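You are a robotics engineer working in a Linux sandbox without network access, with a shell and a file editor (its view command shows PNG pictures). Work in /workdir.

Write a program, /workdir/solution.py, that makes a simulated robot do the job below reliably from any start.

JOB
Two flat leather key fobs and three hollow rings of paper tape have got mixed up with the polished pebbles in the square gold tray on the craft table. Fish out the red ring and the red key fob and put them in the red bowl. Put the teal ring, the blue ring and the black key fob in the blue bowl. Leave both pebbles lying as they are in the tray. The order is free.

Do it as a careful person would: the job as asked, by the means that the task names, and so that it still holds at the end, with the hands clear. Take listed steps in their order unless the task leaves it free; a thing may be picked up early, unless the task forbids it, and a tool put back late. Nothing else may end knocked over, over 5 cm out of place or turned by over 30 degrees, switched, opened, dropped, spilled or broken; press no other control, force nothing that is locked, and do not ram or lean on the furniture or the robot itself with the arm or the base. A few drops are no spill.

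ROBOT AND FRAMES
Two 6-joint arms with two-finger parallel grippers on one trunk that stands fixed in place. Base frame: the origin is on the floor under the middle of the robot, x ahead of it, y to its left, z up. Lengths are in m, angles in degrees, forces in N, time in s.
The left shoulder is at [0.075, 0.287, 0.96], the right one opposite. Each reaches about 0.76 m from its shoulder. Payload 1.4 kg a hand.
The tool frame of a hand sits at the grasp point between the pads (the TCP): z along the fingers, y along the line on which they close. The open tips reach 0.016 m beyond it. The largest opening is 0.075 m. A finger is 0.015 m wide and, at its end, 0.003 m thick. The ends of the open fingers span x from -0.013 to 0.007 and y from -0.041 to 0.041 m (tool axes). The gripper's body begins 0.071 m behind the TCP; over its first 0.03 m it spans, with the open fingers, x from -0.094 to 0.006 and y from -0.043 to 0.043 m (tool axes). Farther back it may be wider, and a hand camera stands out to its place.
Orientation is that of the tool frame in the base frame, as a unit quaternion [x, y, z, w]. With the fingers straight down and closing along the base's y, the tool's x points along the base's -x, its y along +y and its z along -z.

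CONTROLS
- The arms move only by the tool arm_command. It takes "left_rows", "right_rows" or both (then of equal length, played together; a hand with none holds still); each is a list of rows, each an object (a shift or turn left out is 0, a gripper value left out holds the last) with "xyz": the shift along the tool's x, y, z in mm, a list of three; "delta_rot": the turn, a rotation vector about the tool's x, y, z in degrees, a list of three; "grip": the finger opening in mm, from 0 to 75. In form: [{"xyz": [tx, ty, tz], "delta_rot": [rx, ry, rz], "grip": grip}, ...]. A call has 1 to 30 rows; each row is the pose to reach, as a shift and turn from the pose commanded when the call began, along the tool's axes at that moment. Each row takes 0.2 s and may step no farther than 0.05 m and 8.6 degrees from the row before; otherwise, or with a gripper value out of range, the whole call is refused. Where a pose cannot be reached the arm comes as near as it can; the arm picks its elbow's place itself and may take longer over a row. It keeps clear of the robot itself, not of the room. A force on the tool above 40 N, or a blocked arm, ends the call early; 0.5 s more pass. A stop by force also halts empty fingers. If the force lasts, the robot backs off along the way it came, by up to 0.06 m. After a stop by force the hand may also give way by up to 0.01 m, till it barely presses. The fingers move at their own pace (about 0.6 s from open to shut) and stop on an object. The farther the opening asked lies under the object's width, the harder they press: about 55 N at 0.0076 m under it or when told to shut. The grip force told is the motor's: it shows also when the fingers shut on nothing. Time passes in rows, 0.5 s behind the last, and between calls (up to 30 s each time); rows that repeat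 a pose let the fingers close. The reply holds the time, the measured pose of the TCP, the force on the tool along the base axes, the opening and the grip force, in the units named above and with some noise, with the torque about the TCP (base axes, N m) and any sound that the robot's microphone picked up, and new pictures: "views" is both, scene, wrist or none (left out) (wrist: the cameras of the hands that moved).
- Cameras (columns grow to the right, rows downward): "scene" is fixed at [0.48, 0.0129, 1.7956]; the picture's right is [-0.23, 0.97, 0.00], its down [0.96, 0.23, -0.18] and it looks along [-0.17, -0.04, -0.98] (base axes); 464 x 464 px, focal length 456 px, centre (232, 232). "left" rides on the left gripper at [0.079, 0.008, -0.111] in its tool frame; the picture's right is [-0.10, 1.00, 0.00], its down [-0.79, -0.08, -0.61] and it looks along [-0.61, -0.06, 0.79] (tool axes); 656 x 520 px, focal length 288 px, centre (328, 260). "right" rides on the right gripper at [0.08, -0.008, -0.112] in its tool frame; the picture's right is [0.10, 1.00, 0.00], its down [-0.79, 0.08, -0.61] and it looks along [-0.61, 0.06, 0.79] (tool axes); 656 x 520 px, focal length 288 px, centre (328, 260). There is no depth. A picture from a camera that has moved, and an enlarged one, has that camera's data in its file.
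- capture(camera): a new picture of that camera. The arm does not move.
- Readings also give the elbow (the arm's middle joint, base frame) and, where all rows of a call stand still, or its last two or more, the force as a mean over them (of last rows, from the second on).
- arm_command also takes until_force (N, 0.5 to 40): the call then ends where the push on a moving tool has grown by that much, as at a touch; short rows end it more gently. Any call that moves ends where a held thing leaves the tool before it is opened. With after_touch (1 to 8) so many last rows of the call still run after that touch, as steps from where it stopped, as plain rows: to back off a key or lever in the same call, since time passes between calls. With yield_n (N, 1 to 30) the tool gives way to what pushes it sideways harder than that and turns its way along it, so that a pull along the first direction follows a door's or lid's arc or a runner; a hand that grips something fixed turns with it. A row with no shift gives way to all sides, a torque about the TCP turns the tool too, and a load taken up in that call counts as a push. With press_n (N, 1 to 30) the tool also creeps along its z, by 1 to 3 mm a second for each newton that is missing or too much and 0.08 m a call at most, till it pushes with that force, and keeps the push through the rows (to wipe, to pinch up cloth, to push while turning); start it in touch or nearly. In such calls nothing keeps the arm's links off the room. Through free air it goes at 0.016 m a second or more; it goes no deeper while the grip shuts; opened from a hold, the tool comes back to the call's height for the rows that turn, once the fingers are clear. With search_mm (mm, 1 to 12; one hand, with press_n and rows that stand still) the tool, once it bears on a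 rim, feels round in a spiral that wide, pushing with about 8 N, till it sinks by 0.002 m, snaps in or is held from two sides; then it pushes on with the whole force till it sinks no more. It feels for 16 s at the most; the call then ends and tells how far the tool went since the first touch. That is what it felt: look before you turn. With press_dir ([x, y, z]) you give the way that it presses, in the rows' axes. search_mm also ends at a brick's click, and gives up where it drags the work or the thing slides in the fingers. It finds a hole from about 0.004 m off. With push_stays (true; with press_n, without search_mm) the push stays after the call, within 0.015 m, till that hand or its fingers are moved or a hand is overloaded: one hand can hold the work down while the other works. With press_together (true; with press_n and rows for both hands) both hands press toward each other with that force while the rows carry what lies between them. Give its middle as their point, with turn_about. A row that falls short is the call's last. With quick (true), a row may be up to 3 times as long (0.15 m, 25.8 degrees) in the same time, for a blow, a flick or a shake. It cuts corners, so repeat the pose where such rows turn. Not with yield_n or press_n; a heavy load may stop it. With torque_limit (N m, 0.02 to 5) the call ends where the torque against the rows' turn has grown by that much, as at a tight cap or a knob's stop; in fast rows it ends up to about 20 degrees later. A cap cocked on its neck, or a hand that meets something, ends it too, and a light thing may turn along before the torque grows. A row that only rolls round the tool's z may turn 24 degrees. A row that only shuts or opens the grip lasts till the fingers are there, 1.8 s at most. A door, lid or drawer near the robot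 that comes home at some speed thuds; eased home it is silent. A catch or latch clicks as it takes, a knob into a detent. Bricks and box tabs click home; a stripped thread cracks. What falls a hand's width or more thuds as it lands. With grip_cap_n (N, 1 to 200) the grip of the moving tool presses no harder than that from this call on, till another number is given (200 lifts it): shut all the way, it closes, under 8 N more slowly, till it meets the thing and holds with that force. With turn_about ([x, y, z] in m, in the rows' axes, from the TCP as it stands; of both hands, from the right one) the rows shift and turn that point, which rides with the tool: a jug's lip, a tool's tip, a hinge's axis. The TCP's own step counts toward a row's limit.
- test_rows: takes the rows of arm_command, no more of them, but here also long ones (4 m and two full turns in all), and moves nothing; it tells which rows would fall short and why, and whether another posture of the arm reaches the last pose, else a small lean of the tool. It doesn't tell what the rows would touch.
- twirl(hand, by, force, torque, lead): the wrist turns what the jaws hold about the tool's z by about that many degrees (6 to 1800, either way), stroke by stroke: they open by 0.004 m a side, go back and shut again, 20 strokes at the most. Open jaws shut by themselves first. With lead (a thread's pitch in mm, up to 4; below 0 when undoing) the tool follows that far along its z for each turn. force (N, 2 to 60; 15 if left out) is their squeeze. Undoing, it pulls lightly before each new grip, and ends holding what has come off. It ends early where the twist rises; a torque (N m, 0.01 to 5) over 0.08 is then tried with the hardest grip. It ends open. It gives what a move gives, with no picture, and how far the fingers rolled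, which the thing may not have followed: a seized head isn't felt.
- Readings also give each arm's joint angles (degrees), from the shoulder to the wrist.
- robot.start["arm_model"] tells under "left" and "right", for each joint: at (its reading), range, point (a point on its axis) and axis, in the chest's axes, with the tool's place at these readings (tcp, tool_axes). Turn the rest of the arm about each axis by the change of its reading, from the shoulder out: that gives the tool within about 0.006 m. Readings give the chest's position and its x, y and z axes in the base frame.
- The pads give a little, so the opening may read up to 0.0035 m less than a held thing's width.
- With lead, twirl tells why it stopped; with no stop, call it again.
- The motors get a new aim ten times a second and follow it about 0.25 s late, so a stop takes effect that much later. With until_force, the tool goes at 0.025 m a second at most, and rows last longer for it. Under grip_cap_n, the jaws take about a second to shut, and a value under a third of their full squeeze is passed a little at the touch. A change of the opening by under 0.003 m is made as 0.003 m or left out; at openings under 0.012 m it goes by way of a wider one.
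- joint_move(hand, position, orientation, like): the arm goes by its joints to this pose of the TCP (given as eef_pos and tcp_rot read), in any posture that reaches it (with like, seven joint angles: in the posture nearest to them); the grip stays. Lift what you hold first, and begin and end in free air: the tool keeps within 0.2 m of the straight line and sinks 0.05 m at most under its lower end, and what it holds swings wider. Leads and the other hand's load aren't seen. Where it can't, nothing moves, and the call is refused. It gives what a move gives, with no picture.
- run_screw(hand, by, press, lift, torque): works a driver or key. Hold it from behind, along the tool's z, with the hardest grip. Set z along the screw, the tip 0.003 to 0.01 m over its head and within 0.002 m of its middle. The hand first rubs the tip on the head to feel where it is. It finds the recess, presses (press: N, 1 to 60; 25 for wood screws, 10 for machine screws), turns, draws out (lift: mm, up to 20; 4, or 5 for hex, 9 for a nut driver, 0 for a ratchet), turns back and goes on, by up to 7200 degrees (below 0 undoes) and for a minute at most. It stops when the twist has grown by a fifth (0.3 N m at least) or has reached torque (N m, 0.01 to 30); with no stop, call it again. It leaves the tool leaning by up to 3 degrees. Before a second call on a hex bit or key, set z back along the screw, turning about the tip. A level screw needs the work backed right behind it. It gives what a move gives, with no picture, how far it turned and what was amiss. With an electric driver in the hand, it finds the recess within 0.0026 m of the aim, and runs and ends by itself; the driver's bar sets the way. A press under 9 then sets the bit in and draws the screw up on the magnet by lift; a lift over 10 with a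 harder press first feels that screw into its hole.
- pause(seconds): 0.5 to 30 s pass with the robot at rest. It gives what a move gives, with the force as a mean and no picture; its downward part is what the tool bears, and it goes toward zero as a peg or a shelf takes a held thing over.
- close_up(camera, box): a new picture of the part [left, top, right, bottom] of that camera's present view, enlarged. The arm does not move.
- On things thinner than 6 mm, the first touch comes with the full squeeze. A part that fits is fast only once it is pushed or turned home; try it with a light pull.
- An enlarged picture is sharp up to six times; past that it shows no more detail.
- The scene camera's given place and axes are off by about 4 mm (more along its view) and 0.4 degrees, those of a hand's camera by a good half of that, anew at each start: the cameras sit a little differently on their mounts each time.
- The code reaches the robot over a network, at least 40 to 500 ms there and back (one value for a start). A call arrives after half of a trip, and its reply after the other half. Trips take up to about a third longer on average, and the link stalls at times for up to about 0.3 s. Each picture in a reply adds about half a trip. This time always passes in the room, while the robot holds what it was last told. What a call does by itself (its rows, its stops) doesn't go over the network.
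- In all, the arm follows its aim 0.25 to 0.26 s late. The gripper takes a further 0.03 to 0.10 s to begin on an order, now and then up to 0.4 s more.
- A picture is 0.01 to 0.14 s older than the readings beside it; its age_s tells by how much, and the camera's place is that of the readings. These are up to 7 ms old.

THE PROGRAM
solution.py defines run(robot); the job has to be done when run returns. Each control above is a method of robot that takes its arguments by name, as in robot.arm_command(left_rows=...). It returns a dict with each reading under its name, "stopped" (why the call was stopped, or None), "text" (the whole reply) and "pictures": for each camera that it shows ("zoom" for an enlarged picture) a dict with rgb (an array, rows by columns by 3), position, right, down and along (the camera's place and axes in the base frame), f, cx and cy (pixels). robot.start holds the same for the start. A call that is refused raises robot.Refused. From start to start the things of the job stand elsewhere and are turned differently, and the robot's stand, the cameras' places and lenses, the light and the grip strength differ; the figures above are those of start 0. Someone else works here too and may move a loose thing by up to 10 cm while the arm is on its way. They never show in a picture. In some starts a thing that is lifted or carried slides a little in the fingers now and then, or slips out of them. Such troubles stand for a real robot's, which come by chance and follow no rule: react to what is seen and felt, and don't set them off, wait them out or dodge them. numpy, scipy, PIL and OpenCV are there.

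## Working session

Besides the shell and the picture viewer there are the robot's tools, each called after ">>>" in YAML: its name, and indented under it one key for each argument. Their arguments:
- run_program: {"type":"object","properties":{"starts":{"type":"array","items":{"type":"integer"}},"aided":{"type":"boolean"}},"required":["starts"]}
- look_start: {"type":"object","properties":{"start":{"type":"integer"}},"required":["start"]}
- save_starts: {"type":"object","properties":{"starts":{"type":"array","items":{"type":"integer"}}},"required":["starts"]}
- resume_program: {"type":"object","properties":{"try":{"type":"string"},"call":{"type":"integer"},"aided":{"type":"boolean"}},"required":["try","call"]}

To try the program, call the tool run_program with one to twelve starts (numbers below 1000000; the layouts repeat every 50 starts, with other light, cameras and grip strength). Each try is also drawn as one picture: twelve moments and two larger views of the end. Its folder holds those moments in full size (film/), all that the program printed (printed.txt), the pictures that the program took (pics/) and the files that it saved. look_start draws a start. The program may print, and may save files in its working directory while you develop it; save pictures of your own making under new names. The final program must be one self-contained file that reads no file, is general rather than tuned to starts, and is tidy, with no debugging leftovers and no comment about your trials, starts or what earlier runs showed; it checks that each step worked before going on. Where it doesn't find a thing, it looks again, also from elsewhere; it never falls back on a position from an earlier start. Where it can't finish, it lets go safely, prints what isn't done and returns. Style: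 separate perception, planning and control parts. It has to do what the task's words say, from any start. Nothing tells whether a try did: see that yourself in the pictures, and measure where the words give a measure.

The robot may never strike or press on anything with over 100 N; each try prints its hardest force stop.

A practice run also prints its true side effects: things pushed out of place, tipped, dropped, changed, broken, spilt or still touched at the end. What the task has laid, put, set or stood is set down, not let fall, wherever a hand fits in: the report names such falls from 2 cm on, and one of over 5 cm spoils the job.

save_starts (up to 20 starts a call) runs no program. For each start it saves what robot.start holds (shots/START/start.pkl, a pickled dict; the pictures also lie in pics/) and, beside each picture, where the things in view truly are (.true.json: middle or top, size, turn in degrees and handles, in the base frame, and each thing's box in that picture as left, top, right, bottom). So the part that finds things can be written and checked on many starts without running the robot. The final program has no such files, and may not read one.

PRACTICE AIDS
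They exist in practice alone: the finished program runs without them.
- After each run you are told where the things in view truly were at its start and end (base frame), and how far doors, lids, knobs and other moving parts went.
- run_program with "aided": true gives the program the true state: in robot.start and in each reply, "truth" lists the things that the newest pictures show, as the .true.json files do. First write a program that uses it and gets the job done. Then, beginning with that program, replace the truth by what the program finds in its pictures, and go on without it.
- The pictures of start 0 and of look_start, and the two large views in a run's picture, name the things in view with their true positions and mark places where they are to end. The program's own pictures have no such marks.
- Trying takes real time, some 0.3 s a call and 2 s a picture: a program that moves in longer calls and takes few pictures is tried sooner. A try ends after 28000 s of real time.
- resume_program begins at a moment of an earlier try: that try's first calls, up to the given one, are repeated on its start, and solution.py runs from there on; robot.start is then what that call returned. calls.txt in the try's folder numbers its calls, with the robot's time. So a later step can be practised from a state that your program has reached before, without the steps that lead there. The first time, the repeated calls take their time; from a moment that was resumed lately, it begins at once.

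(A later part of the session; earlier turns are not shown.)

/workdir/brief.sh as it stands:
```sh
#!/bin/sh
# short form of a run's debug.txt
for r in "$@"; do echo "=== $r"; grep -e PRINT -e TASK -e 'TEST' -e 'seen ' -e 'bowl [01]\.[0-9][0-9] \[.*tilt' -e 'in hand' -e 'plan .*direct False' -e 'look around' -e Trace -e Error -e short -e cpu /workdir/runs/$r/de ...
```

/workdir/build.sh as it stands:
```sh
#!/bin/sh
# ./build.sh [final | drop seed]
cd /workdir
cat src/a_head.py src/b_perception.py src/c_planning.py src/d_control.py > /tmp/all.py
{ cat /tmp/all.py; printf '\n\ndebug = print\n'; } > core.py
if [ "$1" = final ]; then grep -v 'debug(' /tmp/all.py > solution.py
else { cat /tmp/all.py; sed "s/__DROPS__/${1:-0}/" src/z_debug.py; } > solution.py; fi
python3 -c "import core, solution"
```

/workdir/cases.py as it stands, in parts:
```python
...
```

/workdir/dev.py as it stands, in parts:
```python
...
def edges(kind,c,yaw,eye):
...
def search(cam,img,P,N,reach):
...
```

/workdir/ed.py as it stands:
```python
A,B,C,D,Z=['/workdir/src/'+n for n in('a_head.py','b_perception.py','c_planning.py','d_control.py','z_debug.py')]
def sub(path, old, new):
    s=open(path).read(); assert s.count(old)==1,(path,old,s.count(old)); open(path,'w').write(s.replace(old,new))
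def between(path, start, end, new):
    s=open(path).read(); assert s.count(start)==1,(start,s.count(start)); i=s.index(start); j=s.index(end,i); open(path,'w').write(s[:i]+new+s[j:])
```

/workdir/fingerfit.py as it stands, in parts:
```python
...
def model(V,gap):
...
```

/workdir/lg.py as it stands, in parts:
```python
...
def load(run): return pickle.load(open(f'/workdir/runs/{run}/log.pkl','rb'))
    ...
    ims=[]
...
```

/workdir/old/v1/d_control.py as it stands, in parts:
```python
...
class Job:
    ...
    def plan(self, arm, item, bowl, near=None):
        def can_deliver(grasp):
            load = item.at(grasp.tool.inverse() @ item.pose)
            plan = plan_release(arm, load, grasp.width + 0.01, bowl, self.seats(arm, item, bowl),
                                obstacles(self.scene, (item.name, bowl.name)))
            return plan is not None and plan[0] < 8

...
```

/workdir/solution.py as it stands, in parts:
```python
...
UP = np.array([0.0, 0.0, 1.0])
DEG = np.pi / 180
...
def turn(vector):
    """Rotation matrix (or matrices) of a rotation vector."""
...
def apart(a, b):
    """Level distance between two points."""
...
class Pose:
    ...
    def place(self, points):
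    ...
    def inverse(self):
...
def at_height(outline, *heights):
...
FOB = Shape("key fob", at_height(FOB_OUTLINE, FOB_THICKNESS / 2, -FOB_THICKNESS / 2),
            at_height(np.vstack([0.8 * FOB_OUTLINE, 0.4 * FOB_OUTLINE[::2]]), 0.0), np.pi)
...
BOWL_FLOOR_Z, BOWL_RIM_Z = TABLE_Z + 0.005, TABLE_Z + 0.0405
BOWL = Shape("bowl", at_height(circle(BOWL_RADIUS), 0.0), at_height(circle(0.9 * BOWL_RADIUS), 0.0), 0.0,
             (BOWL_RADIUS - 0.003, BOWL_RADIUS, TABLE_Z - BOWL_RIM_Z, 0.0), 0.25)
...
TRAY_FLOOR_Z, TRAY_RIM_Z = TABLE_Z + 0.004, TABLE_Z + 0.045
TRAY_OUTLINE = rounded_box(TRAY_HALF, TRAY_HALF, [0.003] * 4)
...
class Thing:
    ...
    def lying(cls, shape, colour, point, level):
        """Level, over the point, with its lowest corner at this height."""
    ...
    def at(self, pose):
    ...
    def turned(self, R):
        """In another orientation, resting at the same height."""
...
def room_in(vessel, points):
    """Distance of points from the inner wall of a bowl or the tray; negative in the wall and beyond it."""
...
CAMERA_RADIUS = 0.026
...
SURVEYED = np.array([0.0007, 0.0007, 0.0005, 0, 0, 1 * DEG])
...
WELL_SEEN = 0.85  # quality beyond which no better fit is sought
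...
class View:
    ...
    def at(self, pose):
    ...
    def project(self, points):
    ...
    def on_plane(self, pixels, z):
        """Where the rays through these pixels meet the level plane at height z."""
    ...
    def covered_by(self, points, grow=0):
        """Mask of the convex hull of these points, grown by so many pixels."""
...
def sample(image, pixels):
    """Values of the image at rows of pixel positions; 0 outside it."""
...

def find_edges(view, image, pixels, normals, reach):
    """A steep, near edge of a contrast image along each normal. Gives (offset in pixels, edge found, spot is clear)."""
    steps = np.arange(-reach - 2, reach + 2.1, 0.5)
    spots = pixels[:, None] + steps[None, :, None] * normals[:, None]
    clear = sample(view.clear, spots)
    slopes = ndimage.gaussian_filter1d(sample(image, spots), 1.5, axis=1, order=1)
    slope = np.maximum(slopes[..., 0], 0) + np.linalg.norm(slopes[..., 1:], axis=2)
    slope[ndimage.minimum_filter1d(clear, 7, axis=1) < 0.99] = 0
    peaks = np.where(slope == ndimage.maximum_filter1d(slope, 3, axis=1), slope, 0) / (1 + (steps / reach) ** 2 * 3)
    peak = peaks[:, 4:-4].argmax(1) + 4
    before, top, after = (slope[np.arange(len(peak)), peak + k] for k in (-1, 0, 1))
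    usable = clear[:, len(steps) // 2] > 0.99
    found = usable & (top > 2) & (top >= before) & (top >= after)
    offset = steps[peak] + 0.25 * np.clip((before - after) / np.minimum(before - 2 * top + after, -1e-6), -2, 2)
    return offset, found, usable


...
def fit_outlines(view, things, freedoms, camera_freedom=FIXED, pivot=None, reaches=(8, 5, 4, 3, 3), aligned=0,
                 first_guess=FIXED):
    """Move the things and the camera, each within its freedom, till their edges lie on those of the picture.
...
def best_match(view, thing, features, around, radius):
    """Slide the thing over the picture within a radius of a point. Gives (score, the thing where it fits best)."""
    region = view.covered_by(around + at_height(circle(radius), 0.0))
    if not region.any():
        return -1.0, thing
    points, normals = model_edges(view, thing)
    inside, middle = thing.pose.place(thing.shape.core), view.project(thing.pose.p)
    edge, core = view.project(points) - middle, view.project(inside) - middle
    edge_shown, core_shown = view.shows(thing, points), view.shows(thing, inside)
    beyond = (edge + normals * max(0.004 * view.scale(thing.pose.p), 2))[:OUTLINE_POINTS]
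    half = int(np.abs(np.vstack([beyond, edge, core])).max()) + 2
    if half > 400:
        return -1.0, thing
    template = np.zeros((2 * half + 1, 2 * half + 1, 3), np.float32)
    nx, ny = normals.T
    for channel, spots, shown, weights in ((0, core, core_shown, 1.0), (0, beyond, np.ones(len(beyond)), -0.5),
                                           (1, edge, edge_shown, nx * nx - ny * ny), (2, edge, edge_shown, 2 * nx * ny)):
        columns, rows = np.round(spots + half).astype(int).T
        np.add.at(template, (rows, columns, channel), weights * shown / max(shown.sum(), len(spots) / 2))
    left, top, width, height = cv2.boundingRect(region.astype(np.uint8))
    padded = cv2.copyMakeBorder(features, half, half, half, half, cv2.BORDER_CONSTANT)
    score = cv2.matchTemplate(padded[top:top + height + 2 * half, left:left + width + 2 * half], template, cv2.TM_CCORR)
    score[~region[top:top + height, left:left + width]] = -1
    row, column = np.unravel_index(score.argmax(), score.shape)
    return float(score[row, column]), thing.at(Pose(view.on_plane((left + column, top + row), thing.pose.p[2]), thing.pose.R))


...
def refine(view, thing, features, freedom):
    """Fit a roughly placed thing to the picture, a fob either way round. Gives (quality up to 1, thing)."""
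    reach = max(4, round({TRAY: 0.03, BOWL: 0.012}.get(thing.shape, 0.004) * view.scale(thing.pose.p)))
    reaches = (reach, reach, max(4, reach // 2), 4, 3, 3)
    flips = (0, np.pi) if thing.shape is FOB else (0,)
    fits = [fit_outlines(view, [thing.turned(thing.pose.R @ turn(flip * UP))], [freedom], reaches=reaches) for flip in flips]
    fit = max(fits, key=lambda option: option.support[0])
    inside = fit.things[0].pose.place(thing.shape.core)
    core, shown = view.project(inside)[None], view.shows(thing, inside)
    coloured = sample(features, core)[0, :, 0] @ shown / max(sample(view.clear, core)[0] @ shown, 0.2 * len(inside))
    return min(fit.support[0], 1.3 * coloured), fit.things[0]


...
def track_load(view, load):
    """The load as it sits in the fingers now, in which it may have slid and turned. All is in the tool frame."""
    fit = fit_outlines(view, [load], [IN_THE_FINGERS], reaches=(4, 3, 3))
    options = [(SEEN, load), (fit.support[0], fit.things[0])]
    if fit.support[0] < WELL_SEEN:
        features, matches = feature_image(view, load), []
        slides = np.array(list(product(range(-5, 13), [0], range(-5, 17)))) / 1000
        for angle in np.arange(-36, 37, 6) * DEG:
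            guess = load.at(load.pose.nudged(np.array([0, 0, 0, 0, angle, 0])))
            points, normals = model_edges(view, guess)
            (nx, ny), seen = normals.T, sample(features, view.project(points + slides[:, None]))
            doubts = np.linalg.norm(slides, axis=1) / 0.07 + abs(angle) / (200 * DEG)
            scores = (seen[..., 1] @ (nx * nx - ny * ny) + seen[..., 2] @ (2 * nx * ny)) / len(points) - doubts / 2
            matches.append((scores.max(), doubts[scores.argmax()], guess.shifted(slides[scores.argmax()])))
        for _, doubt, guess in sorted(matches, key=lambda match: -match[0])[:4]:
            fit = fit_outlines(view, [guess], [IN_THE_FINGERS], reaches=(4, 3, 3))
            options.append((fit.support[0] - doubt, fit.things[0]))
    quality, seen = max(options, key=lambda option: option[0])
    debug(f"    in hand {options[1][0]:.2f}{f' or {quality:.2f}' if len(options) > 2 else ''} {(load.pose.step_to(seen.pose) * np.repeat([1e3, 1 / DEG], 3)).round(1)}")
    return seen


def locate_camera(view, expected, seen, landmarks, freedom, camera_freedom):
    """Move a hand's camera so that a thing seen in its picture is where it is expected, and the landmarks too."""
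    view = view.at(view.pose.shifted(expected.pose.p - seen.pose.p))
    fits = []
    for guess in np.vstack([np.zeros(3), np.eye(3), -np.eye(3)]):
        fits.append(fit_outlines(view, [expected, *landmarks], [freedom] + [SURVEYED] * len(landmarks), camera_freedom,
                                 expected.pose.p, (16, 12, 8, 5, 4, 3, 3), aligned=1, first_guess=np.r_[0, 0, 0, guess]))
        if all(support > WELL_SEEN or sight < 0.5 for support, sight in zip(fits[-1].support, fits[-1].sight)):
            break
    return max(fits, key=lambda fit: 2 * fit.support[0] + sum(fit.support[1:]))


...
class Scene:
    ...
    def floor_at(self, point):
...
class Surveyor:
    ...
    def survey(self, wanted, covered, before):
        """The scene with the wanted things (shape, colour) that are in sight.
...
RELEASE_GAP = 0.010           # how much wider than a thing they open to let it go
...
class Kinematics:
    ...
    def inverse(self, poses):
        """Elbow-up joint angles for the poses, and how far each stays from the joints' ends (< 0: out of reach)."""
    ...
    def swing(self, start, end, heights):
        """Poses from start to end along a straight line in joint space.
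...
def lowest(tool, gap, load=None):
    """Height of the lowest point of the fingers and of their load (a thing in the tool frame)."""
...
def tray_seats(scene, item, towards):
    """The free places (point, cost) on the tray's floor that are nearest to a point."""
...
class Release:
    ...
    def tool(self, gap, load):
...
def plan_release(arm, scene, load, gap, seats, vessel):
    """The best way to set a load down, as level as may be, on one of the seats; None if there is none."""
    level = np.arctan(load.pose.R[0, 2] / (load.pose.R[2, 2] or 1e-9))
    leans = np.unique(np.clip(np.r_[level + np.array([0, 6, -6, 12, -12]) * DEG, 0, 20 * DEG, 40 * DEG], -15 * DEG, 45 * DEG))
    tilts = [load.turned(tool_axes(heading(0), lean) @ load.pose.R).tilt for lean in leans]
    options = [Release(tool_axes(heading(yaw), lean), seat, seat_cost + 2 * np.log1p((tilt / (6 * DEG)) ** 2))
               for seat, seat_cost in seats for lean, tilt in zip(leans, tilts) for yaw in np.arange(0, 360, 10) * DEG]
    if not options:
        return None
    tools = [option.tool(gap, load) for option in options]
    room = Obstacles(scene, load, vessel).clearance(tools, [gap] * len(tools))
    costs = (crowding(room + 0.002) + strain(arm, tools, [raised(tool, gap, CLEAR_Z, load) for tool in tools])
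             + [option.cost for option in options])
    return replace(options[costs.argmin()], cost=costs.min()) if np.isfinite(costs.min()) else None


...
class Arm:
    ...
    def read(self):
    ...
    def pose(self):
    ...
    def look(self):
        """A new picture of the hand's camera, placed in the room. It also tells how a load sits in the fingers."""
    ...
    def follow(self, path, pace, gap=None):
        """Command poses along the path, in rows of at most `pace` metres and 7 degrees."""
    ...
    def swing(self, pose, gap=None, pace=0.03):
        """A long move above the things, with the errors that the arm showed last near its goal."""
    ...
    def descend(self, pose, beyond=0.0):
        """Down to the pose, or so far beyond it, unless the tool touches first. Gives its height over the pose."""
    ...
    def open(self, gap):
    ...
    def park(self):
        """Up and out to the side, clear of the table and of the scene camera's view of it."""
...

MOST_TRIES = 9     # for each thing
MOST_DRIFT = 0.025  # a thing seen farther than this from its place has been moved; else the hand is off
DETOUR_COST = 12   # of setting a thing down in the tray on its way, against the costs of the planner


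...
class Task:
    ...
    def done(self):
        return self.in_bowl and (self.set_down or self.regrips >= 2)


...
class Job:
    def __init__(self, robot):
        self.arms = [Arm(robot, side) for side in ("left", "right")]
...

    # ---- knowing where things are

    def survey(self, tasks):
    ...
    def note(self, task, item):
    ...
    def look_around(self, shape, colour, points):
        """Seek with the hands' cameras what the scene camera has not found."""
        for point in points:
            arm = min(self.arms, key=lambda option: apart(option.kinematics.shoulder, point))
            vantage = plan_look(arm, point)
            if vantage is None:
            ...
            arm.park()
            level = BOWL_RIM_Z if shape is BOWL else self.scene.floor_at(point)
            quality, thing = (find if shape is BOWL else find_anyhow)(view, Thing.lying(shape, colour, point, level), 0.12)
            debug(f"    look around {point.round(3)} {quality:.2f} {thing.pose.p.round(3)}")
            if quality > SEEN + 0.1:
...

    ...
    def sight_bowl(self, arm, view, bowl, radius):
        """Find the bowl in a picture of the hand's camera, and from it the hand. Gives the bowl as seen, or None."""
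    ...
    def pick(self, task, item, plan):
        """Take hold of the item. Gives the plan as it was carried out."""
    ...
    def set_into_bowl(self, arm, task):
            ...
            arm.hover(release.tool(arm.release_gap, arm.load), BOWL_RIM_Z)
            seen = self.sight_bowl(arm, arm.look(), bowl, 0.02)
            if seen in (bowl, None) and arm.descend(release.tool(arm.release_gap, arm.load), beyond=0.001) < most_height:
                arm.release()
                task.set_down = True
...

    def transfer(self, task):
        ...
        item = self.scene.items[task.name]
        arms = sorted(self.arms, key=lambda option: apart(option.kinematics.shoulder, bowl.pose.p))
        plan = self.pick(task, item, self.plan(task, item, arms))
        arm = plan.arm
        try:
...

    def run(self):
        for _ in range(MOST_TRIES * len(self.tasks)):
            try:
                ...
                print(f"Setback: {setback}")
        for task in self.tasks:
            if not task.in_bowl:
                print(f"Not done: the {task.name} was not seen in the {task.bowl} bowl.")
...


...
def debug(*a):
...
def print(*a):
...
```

```bash
cd /workdir && ./brief.sh 018_start57 018_start58 018_start65; ./build.sh final; awk 'length>120{print FILENAME": "FNR": "length": "$0}' solution.py; python3 -m pyflakes solution.py 2>&1 | head; python3 - <<'E'
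import re,ast
s=open('/workdir/solution.py').read()
t=ast.parse(s)
names=set()
for n in ast.walk(t):
    if isinstance(n,(ast.FunctionDef,ast.ClassDef)): names.add(n.name)
for n in t.body:
    if isinstance(n,ast.Assign):
        for x in ast.walk(n.targets[0]):
            if isinstance(x,ast.Name): names.add(x.id)
print([n for n in names if len(re.findall(r'\b'+n+r'\b',s))<2])
E
./build.sh 0; timeout 500 python3 t20.py 018_start60 60
```

```text
=== 018_start57

TASK red key fob 1 | s1.00 s1.00 h0.90 b0.93 h1.00 b0.88
TASK red ring 1 | s0.99 s0.99 h0.96 b0.96 h0.97 b0.98
TASK black key fob 1 | s1.00 s0.86 h1.00 b1.00 h0.98 b0.98
TASK teal ring 1 | s0.99 s1.00 h0.94 b1.00 h0.97 b1.00
TASK blue ring 1 | s0.99 s0.99 h0.88 b1.00 h0.93 b0.95 <PRINT Done: all five things were set down and seen in their bowls.> <cpu 39.369541722>
=== 018_start58

TASK red key fob 1 | s1.00 s1.00 h0.82 b0.96 h1.00 b0.96
TASK red ring 1 | s0.99 s0.99 h0.83 b0.98 h1.00 b0.96
TASK black key fob 1 | s1.00 s1.00 h1.00 b0.98 h0.95 b1.00
TASK teal ring 1 | s0.00 <PRINT Setback: the teal ring is not where it was>
TASK teal ring 2 | s0.99 s0.99 h0.87 b1.00 h0.94 b0.96
TASK blue ring 1 | s0.99 s0.99 h0.96 b0.94 h0.95 b0.91 <PRINT Done: all five things were set down and seen in their bowls.> <cpu 46.559012439>
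=== 018_start65

TASK red key fob 1 | s1.00 s1.00 h0.90 b0.98 h1.00 b0.92
TASK red ring 1 | s0.99 s0.99 h0.96 b0.97 h0.93 b0.94
TASK black key fob 1 | s1.00 s1.00 h0.98 b1.00 h0.95 b1.00
TASK teal ring 1 | s0.99 s0.14 <PRINT Setback: the teal ring is not where it was>
TASK teal ring 2 | s0.99 s0.99 h0.88 b1.00 h0.89 b0.96
TASK blue ring 1 | s0.99 s0.99 h0.93 b1.00 h0.98 b0.98 <PRINT Done: all five things were set down and seen in their bowls.> <cpu 50.44423549>
solution.py: 357: 122:     """Three channels: where the thing's colour is, and the direction of edges as cosine and sine of twice their angle."""
solution.py: 492: 121:                                            (1, edge, edge_shown, nx * nx - ny * ny), (2, edge, edge_shown, 2 * nx * ny)):
solution.py: 500: 126:     return float(score[row, column]), thing.at(Pose(view.on_plane((left + column, top + row), thing.pose.p[2]), thing.pose.R))
solution.py: 518: 125:     fits = [fit_outlines(view, [thing.turned(thing.pose.R @ turn(flip * UP))], [freedom], reaches=reaches) for flip in flips]
solution.py: 572: 122:     floor = view.covered_by(tray.pose.place(at_height(0.88 * TRAY_OUTLINE, TRAY_FLOOR_Z - TRAY_RIM_Z))) & (view.clear > 0)
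solution.py: 637: 121:                                  expected.pose.p, (16, 12, 8, 5, 4, 3, 3), aligned=1, first_guess=np.r_[0, 0, 0, guess]))
solution.py: 658: 121:         return next((vessel for vessel in self.vessels if room_in(vessel, np.r_[point[:2], vessel.pose.p[2]]) > 0), None)
solution.py: 821: 122:         self.tool = chest @ Pose(np.array(model["tcp"]), Rotation.from_matrix(np.array(model["tool_axes"]).T).as_matrix())
solution.py: 925: 126:         return np.minimum(room[:, :-1].min(1), np.minimum(room[:, -1], points[:, -1, 2] - TRAY_RIM_Z + 0.015) - CAMERA_RADIUS)
solution.py: 1070: 126:     leans = np.unique(np.clip(np.r_[level + np.array([0, 6, -6, 12, -12]) * DEG, 0, 20 * DEG, 40 * DEG], -15 * DEG, 45 * DEG))
solution.py: 1233: 123:         self.follow(self.kinematics.swing(self.commanded, goal, lambda tool: lowest(tool, self.gap, self.load)), pace, gap)
solution.py: 1399: 123:             quality, thing = (find if shape is BOWL else find_anyhow)(view, Thing.lying(shape, colour, point, level), 0.12)
solution.py: 1445: 121:         nearer = min(self.arms, key=lambda option: apart(option.kinematics.shoulder, self.scene.bowls[task.bowl].pose.p))
solution.py: 1446: 130:         return plan_release(arm, self.scene, load, gap, tray_seats(self.scene, load, nearer.kinematics.shoulder), self.scene.tray)
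solution.py: 1461: 122:                         release = planner(arm, task, item.at(grasp.tool.inverse() @ item.pose), grasp.width + RELEASE_GAP)
solution.py: 1526: 121:             if seen in (bowl, None) and arm.descend(release.tool(arm.release_gap, arm.load), beyond=0.001) < most_height:
solution.py: 1539: 124:             points = [point for point in (task.last_seen, bowl.pose.p, tray, (bowl.pose.p + tray) / 2) if point is not None]
solution.py: 1566: 121:                 task = min(undone, key=lambda option: option.tries // 3)  # a stubborn one waits till the others are gone
python3.13: No module named pyflakes
['__matmul__']
tray [0.464 0.007 0.845]
red key fob none 1 wall 0 detour 0 cost [ 4.8 11.9 31.6] cpu 0.8 [(-0.083, -0.107, 15.0)]
red ring none 0 wall 11 detour 0 cost [0.8 5.6 6.6] cpu 2.5 []
black key fob none 1 wall 0 detour 0 cost [ 2.1 12.4 33.8] cpu 0.7 [(-0.103, 0.1, 103.0)]
teal ring none 0 wall 6 detour 0 cost [2.1 5.1 7.4] cpu 4.1 []
```

```bash
cd /workdir && cat > /tmp/e.py <<'E'
from ed import *
sub(B,'''"""Three channels: where the thing's colour is, and the direction of edges as cosine and sine of twice their angle."""''',
 '''"""Three channels: where the thing's colour is, and the cosine and sine of twice the angle of edges."""''')
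sub(B,'''def find_edges(view,''','''def edge_features(normals):
    """What the last two channels of a feature image hold on edges with these normals."""
    nx, ny = normals.T
    return np.c_[nx * nx - ny * ny, 2 * nx * ny]


def find_edges(view,''')
sub(B,'''    nx, ny = normals.T
    for channel, spots, shown, weights in ((0, core, core_shown, 1.0), (0, beyond, np.ones(len(beyond)), -0.5),
                                           (1, edge, edge_shown, nx * nx - ny * ny), (2, edge, edge_shown, 2 * nx * ny)):
''','''    cosines, sines = edge_features(normals).T
    for channel, spots, shown, weights in ((0, core, core_shown, 1.0), (0, beyond, np.ones(len(beyond)), -0.5),
                                           (1, edge, edge_shown, cosines), (2, edge, edge_shown, sines)):
''')
sub(B,'''            (nx, ny), seen = normals.T, sample(features, view.project(points + slides[:, None]))
''','''            seen = sample(features, view.project(points + slides[:, None]))[..., 1:]
''')
sub(B,'''            scores = (seen[..., 1] @ (nx * nx - ny * ny) + seen[..., 2] @ (2 * nx * ny)) / len(points) - doubts / 2
''','''            scores = (seen * edge_features(normals)).sum(2).mean(1) - doubts / 2
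''')
sub(B,'''    return float(score[row, column]), thing.at(Pose(view.on_plane((left + column, top + row), thing.pose.p[2]), thing.pose.R))
''','''    place = view.on_plane((left + column, top + row), thing.pose.p[2])
    return float(score[row, column]), thing.at(Pose(place, thing.pose.R))
''')
sub(B,'''    flips = (0, np.pi) if thing.shape is FOB else (0,)
    fits = [fit_outlines(view, [thing.turned(thing.pose.R @ turn(flip * UP))], [freedom], reaches=reaches) for flip in flips]
''','''    guesses = [thing, thing.turned(thing.pose.R @ turn(np.pi * UP))] if thing.shape is FOB else [thing]
    fits = [fit_outlines(view, [guess], [freedom], reaches=reaches) for guess in guesses]
''')
sub(B,'''    floor = view.covered_by(tray.pose.place(at_height(0.88 * TRAY_OUTLINE, TRAY_FLOOR_Z - TRAY_RIM_Z))) & (view.clear > 0)
''','''    corners = tray.pose.place(at_height(0.88 * TRAY_OUTLINE, TRAY_FLOOR_Z - TRAY_RIM_Z))
    floor = view.covered_by(corners) & (view.clear > 0)
''')
between(B,'''    fits = []
    for guess in np.vstack([np.zeros(3)''','''        if all(support > WELL_SEEN''','''    things, freedoms, fits = [expected, *landmarks], [freedom] + [SURVEYED] * len(landmarks), []
    for guess in np.vstack([np.zeros(3), np.eye(3), -np.eye(3)]):
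        fits.append(fit_outlines(view, things, freedoms, camera_freedom, expected.pose.p, (16, 12, 8, 5, 4, 3, 3),
                                 aligned=1, first_guess=np.r_[0, 0, 0, guess]))
''')
sub(B,'''        return next((vessel for vessel in self.vessels if room_in(vessel, np.r_[point[:2], vessel.pose.p[2]]) > 0), None)
''','''        for vessel in self.vessels:
            if room_in(vessel, np.r_[point[:2], vessel.pose.p[2]]) > 0:
                return vessel
        return None
''')
sub(C,'''        self.tool = chest @ Pose(np.array(model["tcp"]), Rotation.from_matrix(np.array(model["tool_axes"]).T).as_matrix())
''','''        tool_R = Rotation.from_matrix(np.array(model["tool_axes"]).T).as_matrix()
        self.tool = chest @ Pose(np.array(model["tcp"]), tool_R)
''')
sub(C,'''        return np.minimum(room[:, :-1].min(1), np.minimum(room[:, -1], points[:, -1, 2] - TRAY_RIM_Z + 0.015) - CAMERA_RADIUS)
''','''        camera_room = np.minimum(room[:, -1], points[:, -1, 2] - TRAY_RIM_Z + 0.015) - CAMERA_RADIUS
        return np.minimum(room[:, :-1].min(1), camera_room)
''')
sub(C,'''    level = np.arctan(load.pose.R[0, 2] / (load.pose.R[2, 2] or 1e-9))
    leans = np.unique(np.clip(np.r_[level + np.array([0, 6, -6, 12, -12]) * DEG, 0, 20 * DEG, 40 * DEG], -15 * DEG, 45 * DEG))
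''','''    level = np.arctan(load.pose.R[0, 2] / (load.pose.R[2, 2] or 1e-9)) / DEG
    leans = np.unique(np.clip([level, level + 6, level - 6, level + 12, level - 12, 0, 20, 40], -15, 45)) * DEG
''')
sub(D,'''        self.follow(self.kinematics.swing(self.commanded, goal, lambda tool: lowest(tool, self.gap, self.load)), pace, gap)
''','''        path = self.kinematics.swing(self.commanded, goal, lambda tool: lowest(tool, self.gap, self.load))
        self.follow(path, pace, gap)
''')
sub(D,'''            level = BOWL_RIM_Z if shape is BOWL else self.scene.floor_at(point)
            quality, thing = (find if shape is BOWL else find_anyhow)(view, Thing.lying(shape, colour, point, level), 0.12)
''','''            search, level = (find, BOWL_RIM_Z) if shape is BOWL else (find_anyhow, self.scene.floor_at(point))
            quality, thing = search(view, Thing.lying(shape, colour, point, level), 0.12)
''')
sub(D,'''            arm = min(self.arms, key=lambda option: apart(option.kinematics.shoulder, point))
''','''            arm = self.arms_near(point)[0]
''')
sub(D,'''        nearer = min(self.arms, key=lambda option: apart(option.kinematics.shoulder, self.scene.bowls[task.bowl].pose.p))
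        return plan_release(arm, self.scene, load, gap, tray_seats(self.scene, load, nearer.kinematics.shoulder), self.scene.tray)
''','''        shoulder = self.arms_near(self.scene.bowls[task.bowl].pose.p)[0].kinematics.shoulder
        return plan_release(arm, self.scene, load, gap, tray_seats(self.scene, load, shoulder), self.scene.tray)
''')
sub(D,'''        arms = sorted(self.arms, key=lambda option: apart(option.kinematics.shoulder, bowl.pose.p))
        plan = self.pick(task, item, self.plan(task, item, arms))
''','''        plan = self.pick(task, item, self.plan(task, item, self.arms_near(bowl.pose.p)))
''')
sub(D,'''    # ---- knowing where things are
''','''    def arms_near(self, point):
        """Both arms, the nearer first."""
        return sorted(self.arms, key=lambda arm: apart(arm.kinematics.shoulder, point))

    # ---- knowing where things are
''')
sub(D,'''                        release = planner(arm, task, item.at(grasp.tool.inverse() @ item.pose), grasp.width + RELEASE_GAP)
''','''                        load = item.at(grasp.tool.inverse() @ item.pose)
                        release = planner(arm, task, load, grasp.width + RELEASE_GAP)
''')
sub(D,'''            seen = self.sight_bowl(arm, arm.look(), bowl, 0.02)
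            if seen in (bowl, None) and arm.descend(release.tool(arm.release_gap, arm.load), beyond=0.001) < most_height:
''','''            in_place = self.sight_bowl(arm, arm.look(), bowl, 0.02) in (bowl, None)
            if in_place and arm.descend(release.tool(arm.release_gap, arm.load), beyond=0.001) < most_height:
''')
sub(D,'''            points = [point for point in (task.last_seen, bowl.pose.p, tray, (bowl.pose.p + tray) / 2) if point is not None]
            self.note(task, self.look_around(task.shape, task.colour, points))
''','''            points = (task.last_seen, bowl.pose.p, tray, (bowl.pose.p + tray) / 2)
            self.note(task, self.look_around(task.shape, task.colour, [point for point in points if point is not None]))
''')
sub(D,'''MOST_TRIES = 9     # for each thing
MOST_DRIFT = 0.025  # a thing seen farther than this from its place has been moved; else the hand is off
DETOUR_COST = 12   # of setting''','''MOST_TRIES = 9      # for each thing
MOST_REGRIPS = 2    # for a thing that has slipped into its bowl
MOST_DRIFT = 0.025  # a thing seen farther than this from its place has been moved; else the hand is off
DETOUR_COST = 12    # of setting''')
sub(D,"self.regrips >= 2","self.regrips >= MOST_REGRIPS")
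between(D,'''    def run(self):
        for _ in range(MOST_TRIES''','''        for task in self.tasks:
            if not task.in_bowl''','''    def next_task(self):
        """Look at the table with the hands out of the way and choose what to try next; None if nothing is left."""
        for arm in self.arms:
            arm.park()
        self.survey(self.tasks)
        undone = [task for task in self.tasks if not task.done and task.tries < MOST_TRIES]
        # A stubborn thing waits till the others are gone.
        return min(undone, key=lambda task: task.tries // 3, default=None)

    def run(self):
        for _ in range((MOST_TRIES + MOST_REGRIPS + 1) * len(self.tasks)):
            try:
                task = self.next_task()
                if task is None:
                    break
                task.regrips += task.in_bowl
                task.tries += not task.in_bowl
                debug("TASK", task.name, task.tries)
                self.transfer(task)
            except Setback as setback:
                print(f"Setback: {setback}")
        self.report()

    def report(self):
''')
E
python3 /tmp/e.py && ./build.sh final; awk 'length>120{print FILENAME": "FNR": "length": "$0}' solution.py; ./build.sh 0; python3 t31.py /tmp/a.png 017_start65 017_start60; cp solution.py /tmp/sol_new.py; mkdir -p runs/tmp_chk && cp runs/018_start65/log.pkl runs/tmp_chk/ && cp solution.py runs/tmp_chk/ && python3 replay.py tmp_chk; rm -r runs/tmp_chk
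```

```text
017_start65 239 teal ring     in hand 0.24 or 0.76 [ 3.  -0.2  8.6 -0.1 -0.3  0.1]
017_start60 188 blue ring     in hand 0.70 or 0.84 [ -0.3  -0.   -0.1   0.7 -14.1  -0.1]
27 2 1.237941026687622
Setback: the teal ring is not where it was
Done: all five things were set down and seen in their bowls.
tmp_chk 22
```

```bash
cd /workdir && ./build.sh 7
```

```text
(no output)
```

>>> run_program:
  starts: [51,53,55,61,63,67]

```text
start 51: the program ran to its end; ended at 475 s after 299 calls; force stops 0; side effects: none; picture: runs/019_start51/film.png
truly, at the start (base frame, m): paper tape roll middle [0.475, -0.1, 0.812], turned 90.0 degrees; cat bowl middle [0.475, -0.336, 0.82], turned 3.0 degrees; paper tape roll middle [0.475, 0.005, 0.812], turned 90.0 degrees; cat bowl middle [0.38, 0.295, 0.82], turned -25.0 degrees; paper tape roll middle [0.36, -0.05, 0.812], turned 90.0 degrees; leather key fob middle [0.405, 0.015, 0.806], turned -180.0 degrees; leather key fob middle [0.405, -0.115, 0.806], turned -180.0 degrees; gold tray middle [0.425, -0.05, 0.822], turned 90.0 degrees; polished pebble middle [0.44, -0.048, 0.813], turned -180.0 degrees; polished pebble middle [0.515, -0.047, 0.813], turned 90.0 degrees; badge blank middle [0.63, 0.33, 0.802], turned 90.0 degrees; badge blank middle [0.63, 0.27, 0.802], turned 90.0 degrees; felt flower middle [0.61, -0.24, 0.804], turned 90.0 degrees; badge blank middle [0.63, 0.39, 0.802], turned 90.0 degrees; thread spool middle [0.63, 0.48, 0.826], turned 90.0 degrees; wooden heart plaque middle [0.645, 0.17, 0.804], turned 90.0 degrees
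truly, at the end (base frame, m): paper tape roll middle [0.476, -0.336, 0.816], turned -143.0 degrees; cat bowl middle [0.475, -0.336, 0.82], turned 3.0 degrees; paper tape roll middle [0.407, 0.295, 0.816], turned 175.0 degrees; cat bowl middle [0.38, 0.295, 0.82], turned -25.0 degrees; paper tape roll middle [0.355, 0.295, 0.816], turned 97.0 degrees; leather key fob middle [0.38, 0.296, 0.807], turned -90.0 degrees; leather key fob middle [0.476, -0.336, 0.807], turned 90.0 degrees; steel bobbin middle [0.61, 0.58, 0.806], turned 90.0 degrees; thread spool middle [0.63, 0.48, 0.826], turned 90.0 degrees; thread spool middle [0.63, 0.53, 0.826], turned 90.0 degrees; steel bobbin middle [0.61, 0.62, 0.806], turned 90.0 degrees
truly, parts that move: eyelet press ram slides from 0 (shut) to 40 (open) mm: -0 at the start, -0 to -0 on the way, -0 at the end
Setback: test drop
Setback: test drop
Setback: test drop
Setback: test drop
Setback: test drop
Done: all five things were set down and seen in their bowls.

start 53: the program ran to its end; ended at 579 s after 352 calls; force stops 0; side effects: leather key fob was let fall 4 cm into its place; picture: runs/019_start53/film.png
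truly, at the start (base frame, m): paper tape roll middle [0.525, -0.05, 0.812], turned 90.0 degrees; cat bowl middle [0.43, -0.231, 0.82], turned 22.0 degrees; paper tape roll middle [0.525, 0.055, 0.812], turned 90.0 degrees; cat bowl middle [0.436, 0.325, 0.82], turned 124.0 degrees; paper tape roll middle [0.41, 0.0, 0.812], turned 90.0 degrees; leather key fob middle [0.455, 0.065, 0.806], turned -180.0 degrees; leather key fob middle [0.455, -0.065, 0.806], turned -180.0 degrees; gold tray middle [0.475, 0.0, 0.822], turned 90.0 degrees; polished pebble middle [0.49, 0.002, 0.813], turned 180.0 degrees; polished pebble middle [0.565, 0.003, 0.813], turned 90.0 degrees
truly, at the end (base frame, m): paper tape roll middle [0.431, -0.229, 0.816], turned 49.0 degrees; cat bowl middle [0.43, -0.231, 0.82], turned 22.0 degrees; paper tape roll middle [0.462, 0.329, 0.816], turned -140.0 degrees; cat bowl middle [0.436, 0.325, 0.82], turned 125.0 degrees; paper tape roll middle [0.413, 0.321, 0.816], turned 115.0 degrees; leather key fob middle [0.439, 0.326, 0.807], turned 101.0 degrees; leather key fob middle [0.423, -0.219, 0.807], turned 111.0 degrees
Setback: test drop
Setback: stopped in row 7 (right hand): the held thing left the tool; the commanded pose i
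Setback: stopped in row 7 (right hand): the held thing left the tool; the commanded pose i
Setback: test drop
Setback: the fingers are held up above the red ring
Setback: test drop
Setback: there is no way to take the black key fob
Setback: there is no way to take the black key fob
Setback: test drop
Setback: stopped in row 6 (left hand): the held thing left the tool; the commanded pose is
Setback: test drop
The red key fob is in the red bowl, but it slipped in and could not be set down anew.

start 55: the program ran to its end; ended at 612 s after 327 calls; force stops 0; side effects: leather key fob was let fall 3 cm into its place; picture: runs/019_start55/film.png
truly, at the start (base frame, m): paper tape roll middle [0.475, -0.05, 0.812], turned 90.0 degrees; cat bowl middle [0.498, -0.22, 0.82], turned -91.0 degrees; paper tape roll middle [0.475, 0.055, 0.812], turned 90.0 degrees; cat bowl middle [0.435, 0.328, 0.82], turned -17.0 degrees; paper tape roll middle [0.36, 0.0, 0.812], turned 90.0 degrees; leather key fob middle [0.405, 0.065, 0.806], turned -180.0 degrees; leather key fob middle [0.405, -0.065, 0.806], turned -180.0 degrees; gold tray middle [0.425, 0.0, 0.822], turned 90.0 degrees; polished pebble middle [0.44, 0.002, 0.813], turned 180.0 degrees; polished pebble middle [0.515, 0.003, 0.813], turned 90.0 degrees; resin pendant mould middle [0.62, 0.06, 0.808], turned 90.0 degrees; wooden heart plaque middle [0.645, 0.22, 0.804], turned 90.0 degrees; felt flower middle [0.61, -0.19, 0.804], turned 90.0 degrees; resin pendant mould middle [0.62, -0.01, 0.808], turned 90.0 degrees; badge blank middle [0.63, 0.32, 0.802], turned 90.0 degrees
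truly, at the end (base frame, m): paper tape roll middle [0.498, -0.145, 0.854], turned 76.0 degrees; cat bowl middle [0.498, -0.22, 0.82], turned -91.0 degrees; paper tape roll middle [0.461, 0.33, 0.816], turned 153.0 degrees; cat bowl middle [0.434, 0.328, 0.82], turned -17.0 degrees; paper tape roll middle [0.409, 0.324, 0.816], turned -15.0 degrees; leather key fob middle [0.433, 0.328, 0.807], turned -88.0 degrees; leather key fob middle [0.463, -0.158, 0.846], turned 136.0 degrees; leftover yarn ball middle [0.61, -0.53, 0.825], turned 90.0 degrees; thread spool middle [0.63, 0.53, 0.826], turned 90.0 degrees; steel bobbin middle [0.61, 0.63, 0.806], turned 90.0 degrees; thread spool middle [0.63, 0.58, 0.826], turned 90.0 degrees
Setback: test drop
Setback: there is no way to take the red key fob
Setback: there is no way to take the red key fob
Setback: test drop
Setback: the red ring is not where it was
Setback: there is no way to take the red ring
Setback: test drop
Setback: test drop
Setback: test drop
Setback: there is no way to take the red key fob
Setback: there is no way to take the red key fob
Setback: there is no way to take the red key fob
Setback: the red ring is not where it was
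Setback: the red ring is not where it was
Setback: there is no way to take the red ring
Setback: there is no way to take the red key fob
Setback: there is no way to take the red key fob
Setback: there is no way to take the red key fob
Setback: there is no way to take the red ring
Setback: something is in the hand's way
Setback: something is in the hand's way
Not done: the red key fob was not seen in the red bowl.
Not done: the red ring was not seen in the red bowl.

start 61: the program ran to its end; ended at 454 s after 304 calls; force stops 0; side effects: none; picture: runs/019_start61/film.png
truly, at the start (base frame, m): paper tape roll middle [0.575, -0.1, 0.812], turned 90.0 degrees; cat bowl middle [0.464, -0.302, 0.82], turned 103.0 degrees; paper tape roll middle [0.575, 0.005, 0.812], turned 90.0 degrees; cat bowl middle [0.439, 0.257, 0.82], turned -155.0 degrees; paper tape roll middle [0.46, -0.05, 0.812], turned 90.0 degrees; leather key fob middle [0.505, 0.015, 0.806], turned -180.0 degrees; leather key fob middle [0.505, -0.115, 0.806], turned -180.0 degrees; badge blank middle [0.73, 0.27, 0.802], turned 90.0 degrees; badge blank middle [0.73, 0.33, 0.802], turned 90.0 degrees; gold tray middle [0.525, -0.05, 0.822], turned 90.0 degrees; badge blank middle [0.73, 0.39, 0.802], turned 90.0 degrees; polished pebble middle [0.54, -0.048, 0.813], turned 180.0 degrees; wooden heart plaque middle [0.745, 0.17, 0.804], turned 90.0 degrees; thread spool middle [0.73, 0.48, 0.826], turned 90.0 degrees; thread spool middle [0.73, 0.53, 0.826], turned 90.0 degrees; polished pebble middle [0.615, -0.047, 0.813], turned 90.0 degrees
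truly, at the end (base frame, m): paper tape roll middle [0.496, -0.375, 0.816], turned 57.0 degrees; cat bowl middle [0.497, -0.374, 0.82], turned 104.0 degrees; paper tape roll middle [0.464, 0.254, 0.816], turned -95.0 degrees; cat bowl middle [0.438, 0.258, 0.82], turned -155.0 degrees; paper tape roll middle [0.414, 0.261, 0.816], turned -14.0 degrees; leather key fob middle [0.436, 0.259, 0.807], turned -101.0 degrees; leather key fob middle [0.495, -0.373, 0.807], turned -101.0 degrees
truly, parts that move: yarn winder crank turns from 0 (shut) to 360 (open) degrees: -0 at the start, -0 to -0 on the way, -0 at the end; eyelet press ram slides from 0 (shut) to 40 (open) mm: -0 at the start, -0 to -0 on the way, -0 at the end
Setback: test drop
Setback: test drop
Setback: test drop
Setback: test drop
Setback: test drop
Done: all five things were set down and seen in their bowls.

start 63: the program ran to its end; ended at 519 s after 308 calls; force stops 0; side effects: none; picture: runs/019_start63/film.png
truly, at the start (base frame, m): paper tape roll middle [0.525, -0.05, 0.812], turned 90.0 degrees; cat bowl middle [0.45, -0.302, 0.82], turned 103.0 degrees; paper tape roll middle [0.525, 0.055, 0.812], turned 90.0 degrees; cat bowl middle [0.502, 0.336, 0.82], turned -42.0 degrees; paper tape roll middle [0.41, 0.0, 0.812], turned 90.0 degrees; leather key fob middle [0.455, 0.065, 0.806], turned -180.0 degrees; leather key fob middle [0.455, -0.065, 0.806], turned -180.0 degrees; gold tray middle [0.475, 0.0, 0.822], turned 90.0 degrees; polished pebble middle [0.49, 0.002, 0.813], turned 180.0 degrees; polished pebble middle [0.565, 0.003, 0.813], turned 90.0 degrees
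truly, at the end (base frame, m): paper tape roll middle [0.429, -0.398, 0.816], turned -132.0 degrees; cat bowl middle [0.43, -0.397, 0.82], turned 103.0 degrees; paper tape roll middle [0.528, 0.34, 0.816], turned 6.0 degrees; cat bowl middle [0.502, 0.336, 0.82], turned -42.0 degrees; paper tape roll middle [0.478, 0.332, 0.816], turned -78.0 degrees; leather key fob middle [0.5, 0.337, 0.807], turned -90.0 degrees; leather key fob middle [0.43, -0.397, 0.807], turned 80.0 degrees
truly, parts that move: yarn winder crank turns from 0 (shut) to 360 (open) degrees: -0 at the start, -0 to -0 on the way, -0 at the end
Setback: test drop
Setback: test drop
Setback: test drop
Setback: test drop
Setback: test drop
Done: all five things were set down and seen in their bowls.

start 67: the program ran to its end; ended at 549 s after 354 calls; force stops 0; side effects: key fob red was dropped, not set down; leather key fob was let fall 5 cm into its place; leather key fob was let fall 6 cm into its place; picture: runs/019_start67/film.png
truly, at the start (base frame, m): paper tape roll middle [0.525, -0.05, 0.812], turned 90.0 degrees; cat bowl middle [0.498, -0.242, 0.82], turned -34.0 degrees; paper tape roll middle [0.525, 0.055, 0.812], turned 90.0 degrees; cat bowl middle [0.441, 0.23, 0.82], turned -22.0 degrees; paper tape roll middle [0.41, 0.0, 0.812], turned 90.0 degrees; leather key fob middle [0.455, 0.065, 0.806], turned -180.0 degrees; leather key fob middle [0.455, -0.065, 0.806], turned -180.0 degrees; gold tray middle [0.475, 0.0, 0.822], turned 90.0 degrees; polished pebble middle [0.49, 0.002, 0.813], turned 180.0 degrees; polished pebble middle [0.565, 0.003, 0.813], turned 90.0 degrees; badge blank middle [0.68, 0.32, 0.802], turned 90.0 degrees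; badge blank middle [0.68, 0.38, 0.802], turned 90.0 degrees
truly, at the end (base frame, m): paper tape roll middle [0.499, -0.237, 0.816], turned -124.0 degrees; cat bowl middle [0.498, -0.242, 0.82], turned -34.0 degrees; paper tape roll middle [0.422, 0.233, 0.829], turned -99.0 degrees; cat bowl middle [0.441, 0.229, 0.82], turned -22.0 degrees; paper tape roll middle [0.466, 0.224, 0.816], turned -4.0 degrees; leather key fob middle [0.441, 0.229, 0.807], turned 80.0 degrees; leather key fob middle [0.498, -0.242, 0.807], turned 99.0 degrees
truly, parts that move: glue gun dock power switch turns from 0 (shut) to 24 (open) degrees: -0 at the start, -0 to -0 on the way, -0 at the end
Setback: test drop
Setback: test drop
Setback: the black key fob is not where it was
Setback: test drop
Setback: test drop
Setback: the teal ring is not where it was
Setback: the teal ring is not where it was
Setback: test drop
Setback: the teal ring is not where it was
Done: all five things were set down and seen in their bowls.
```

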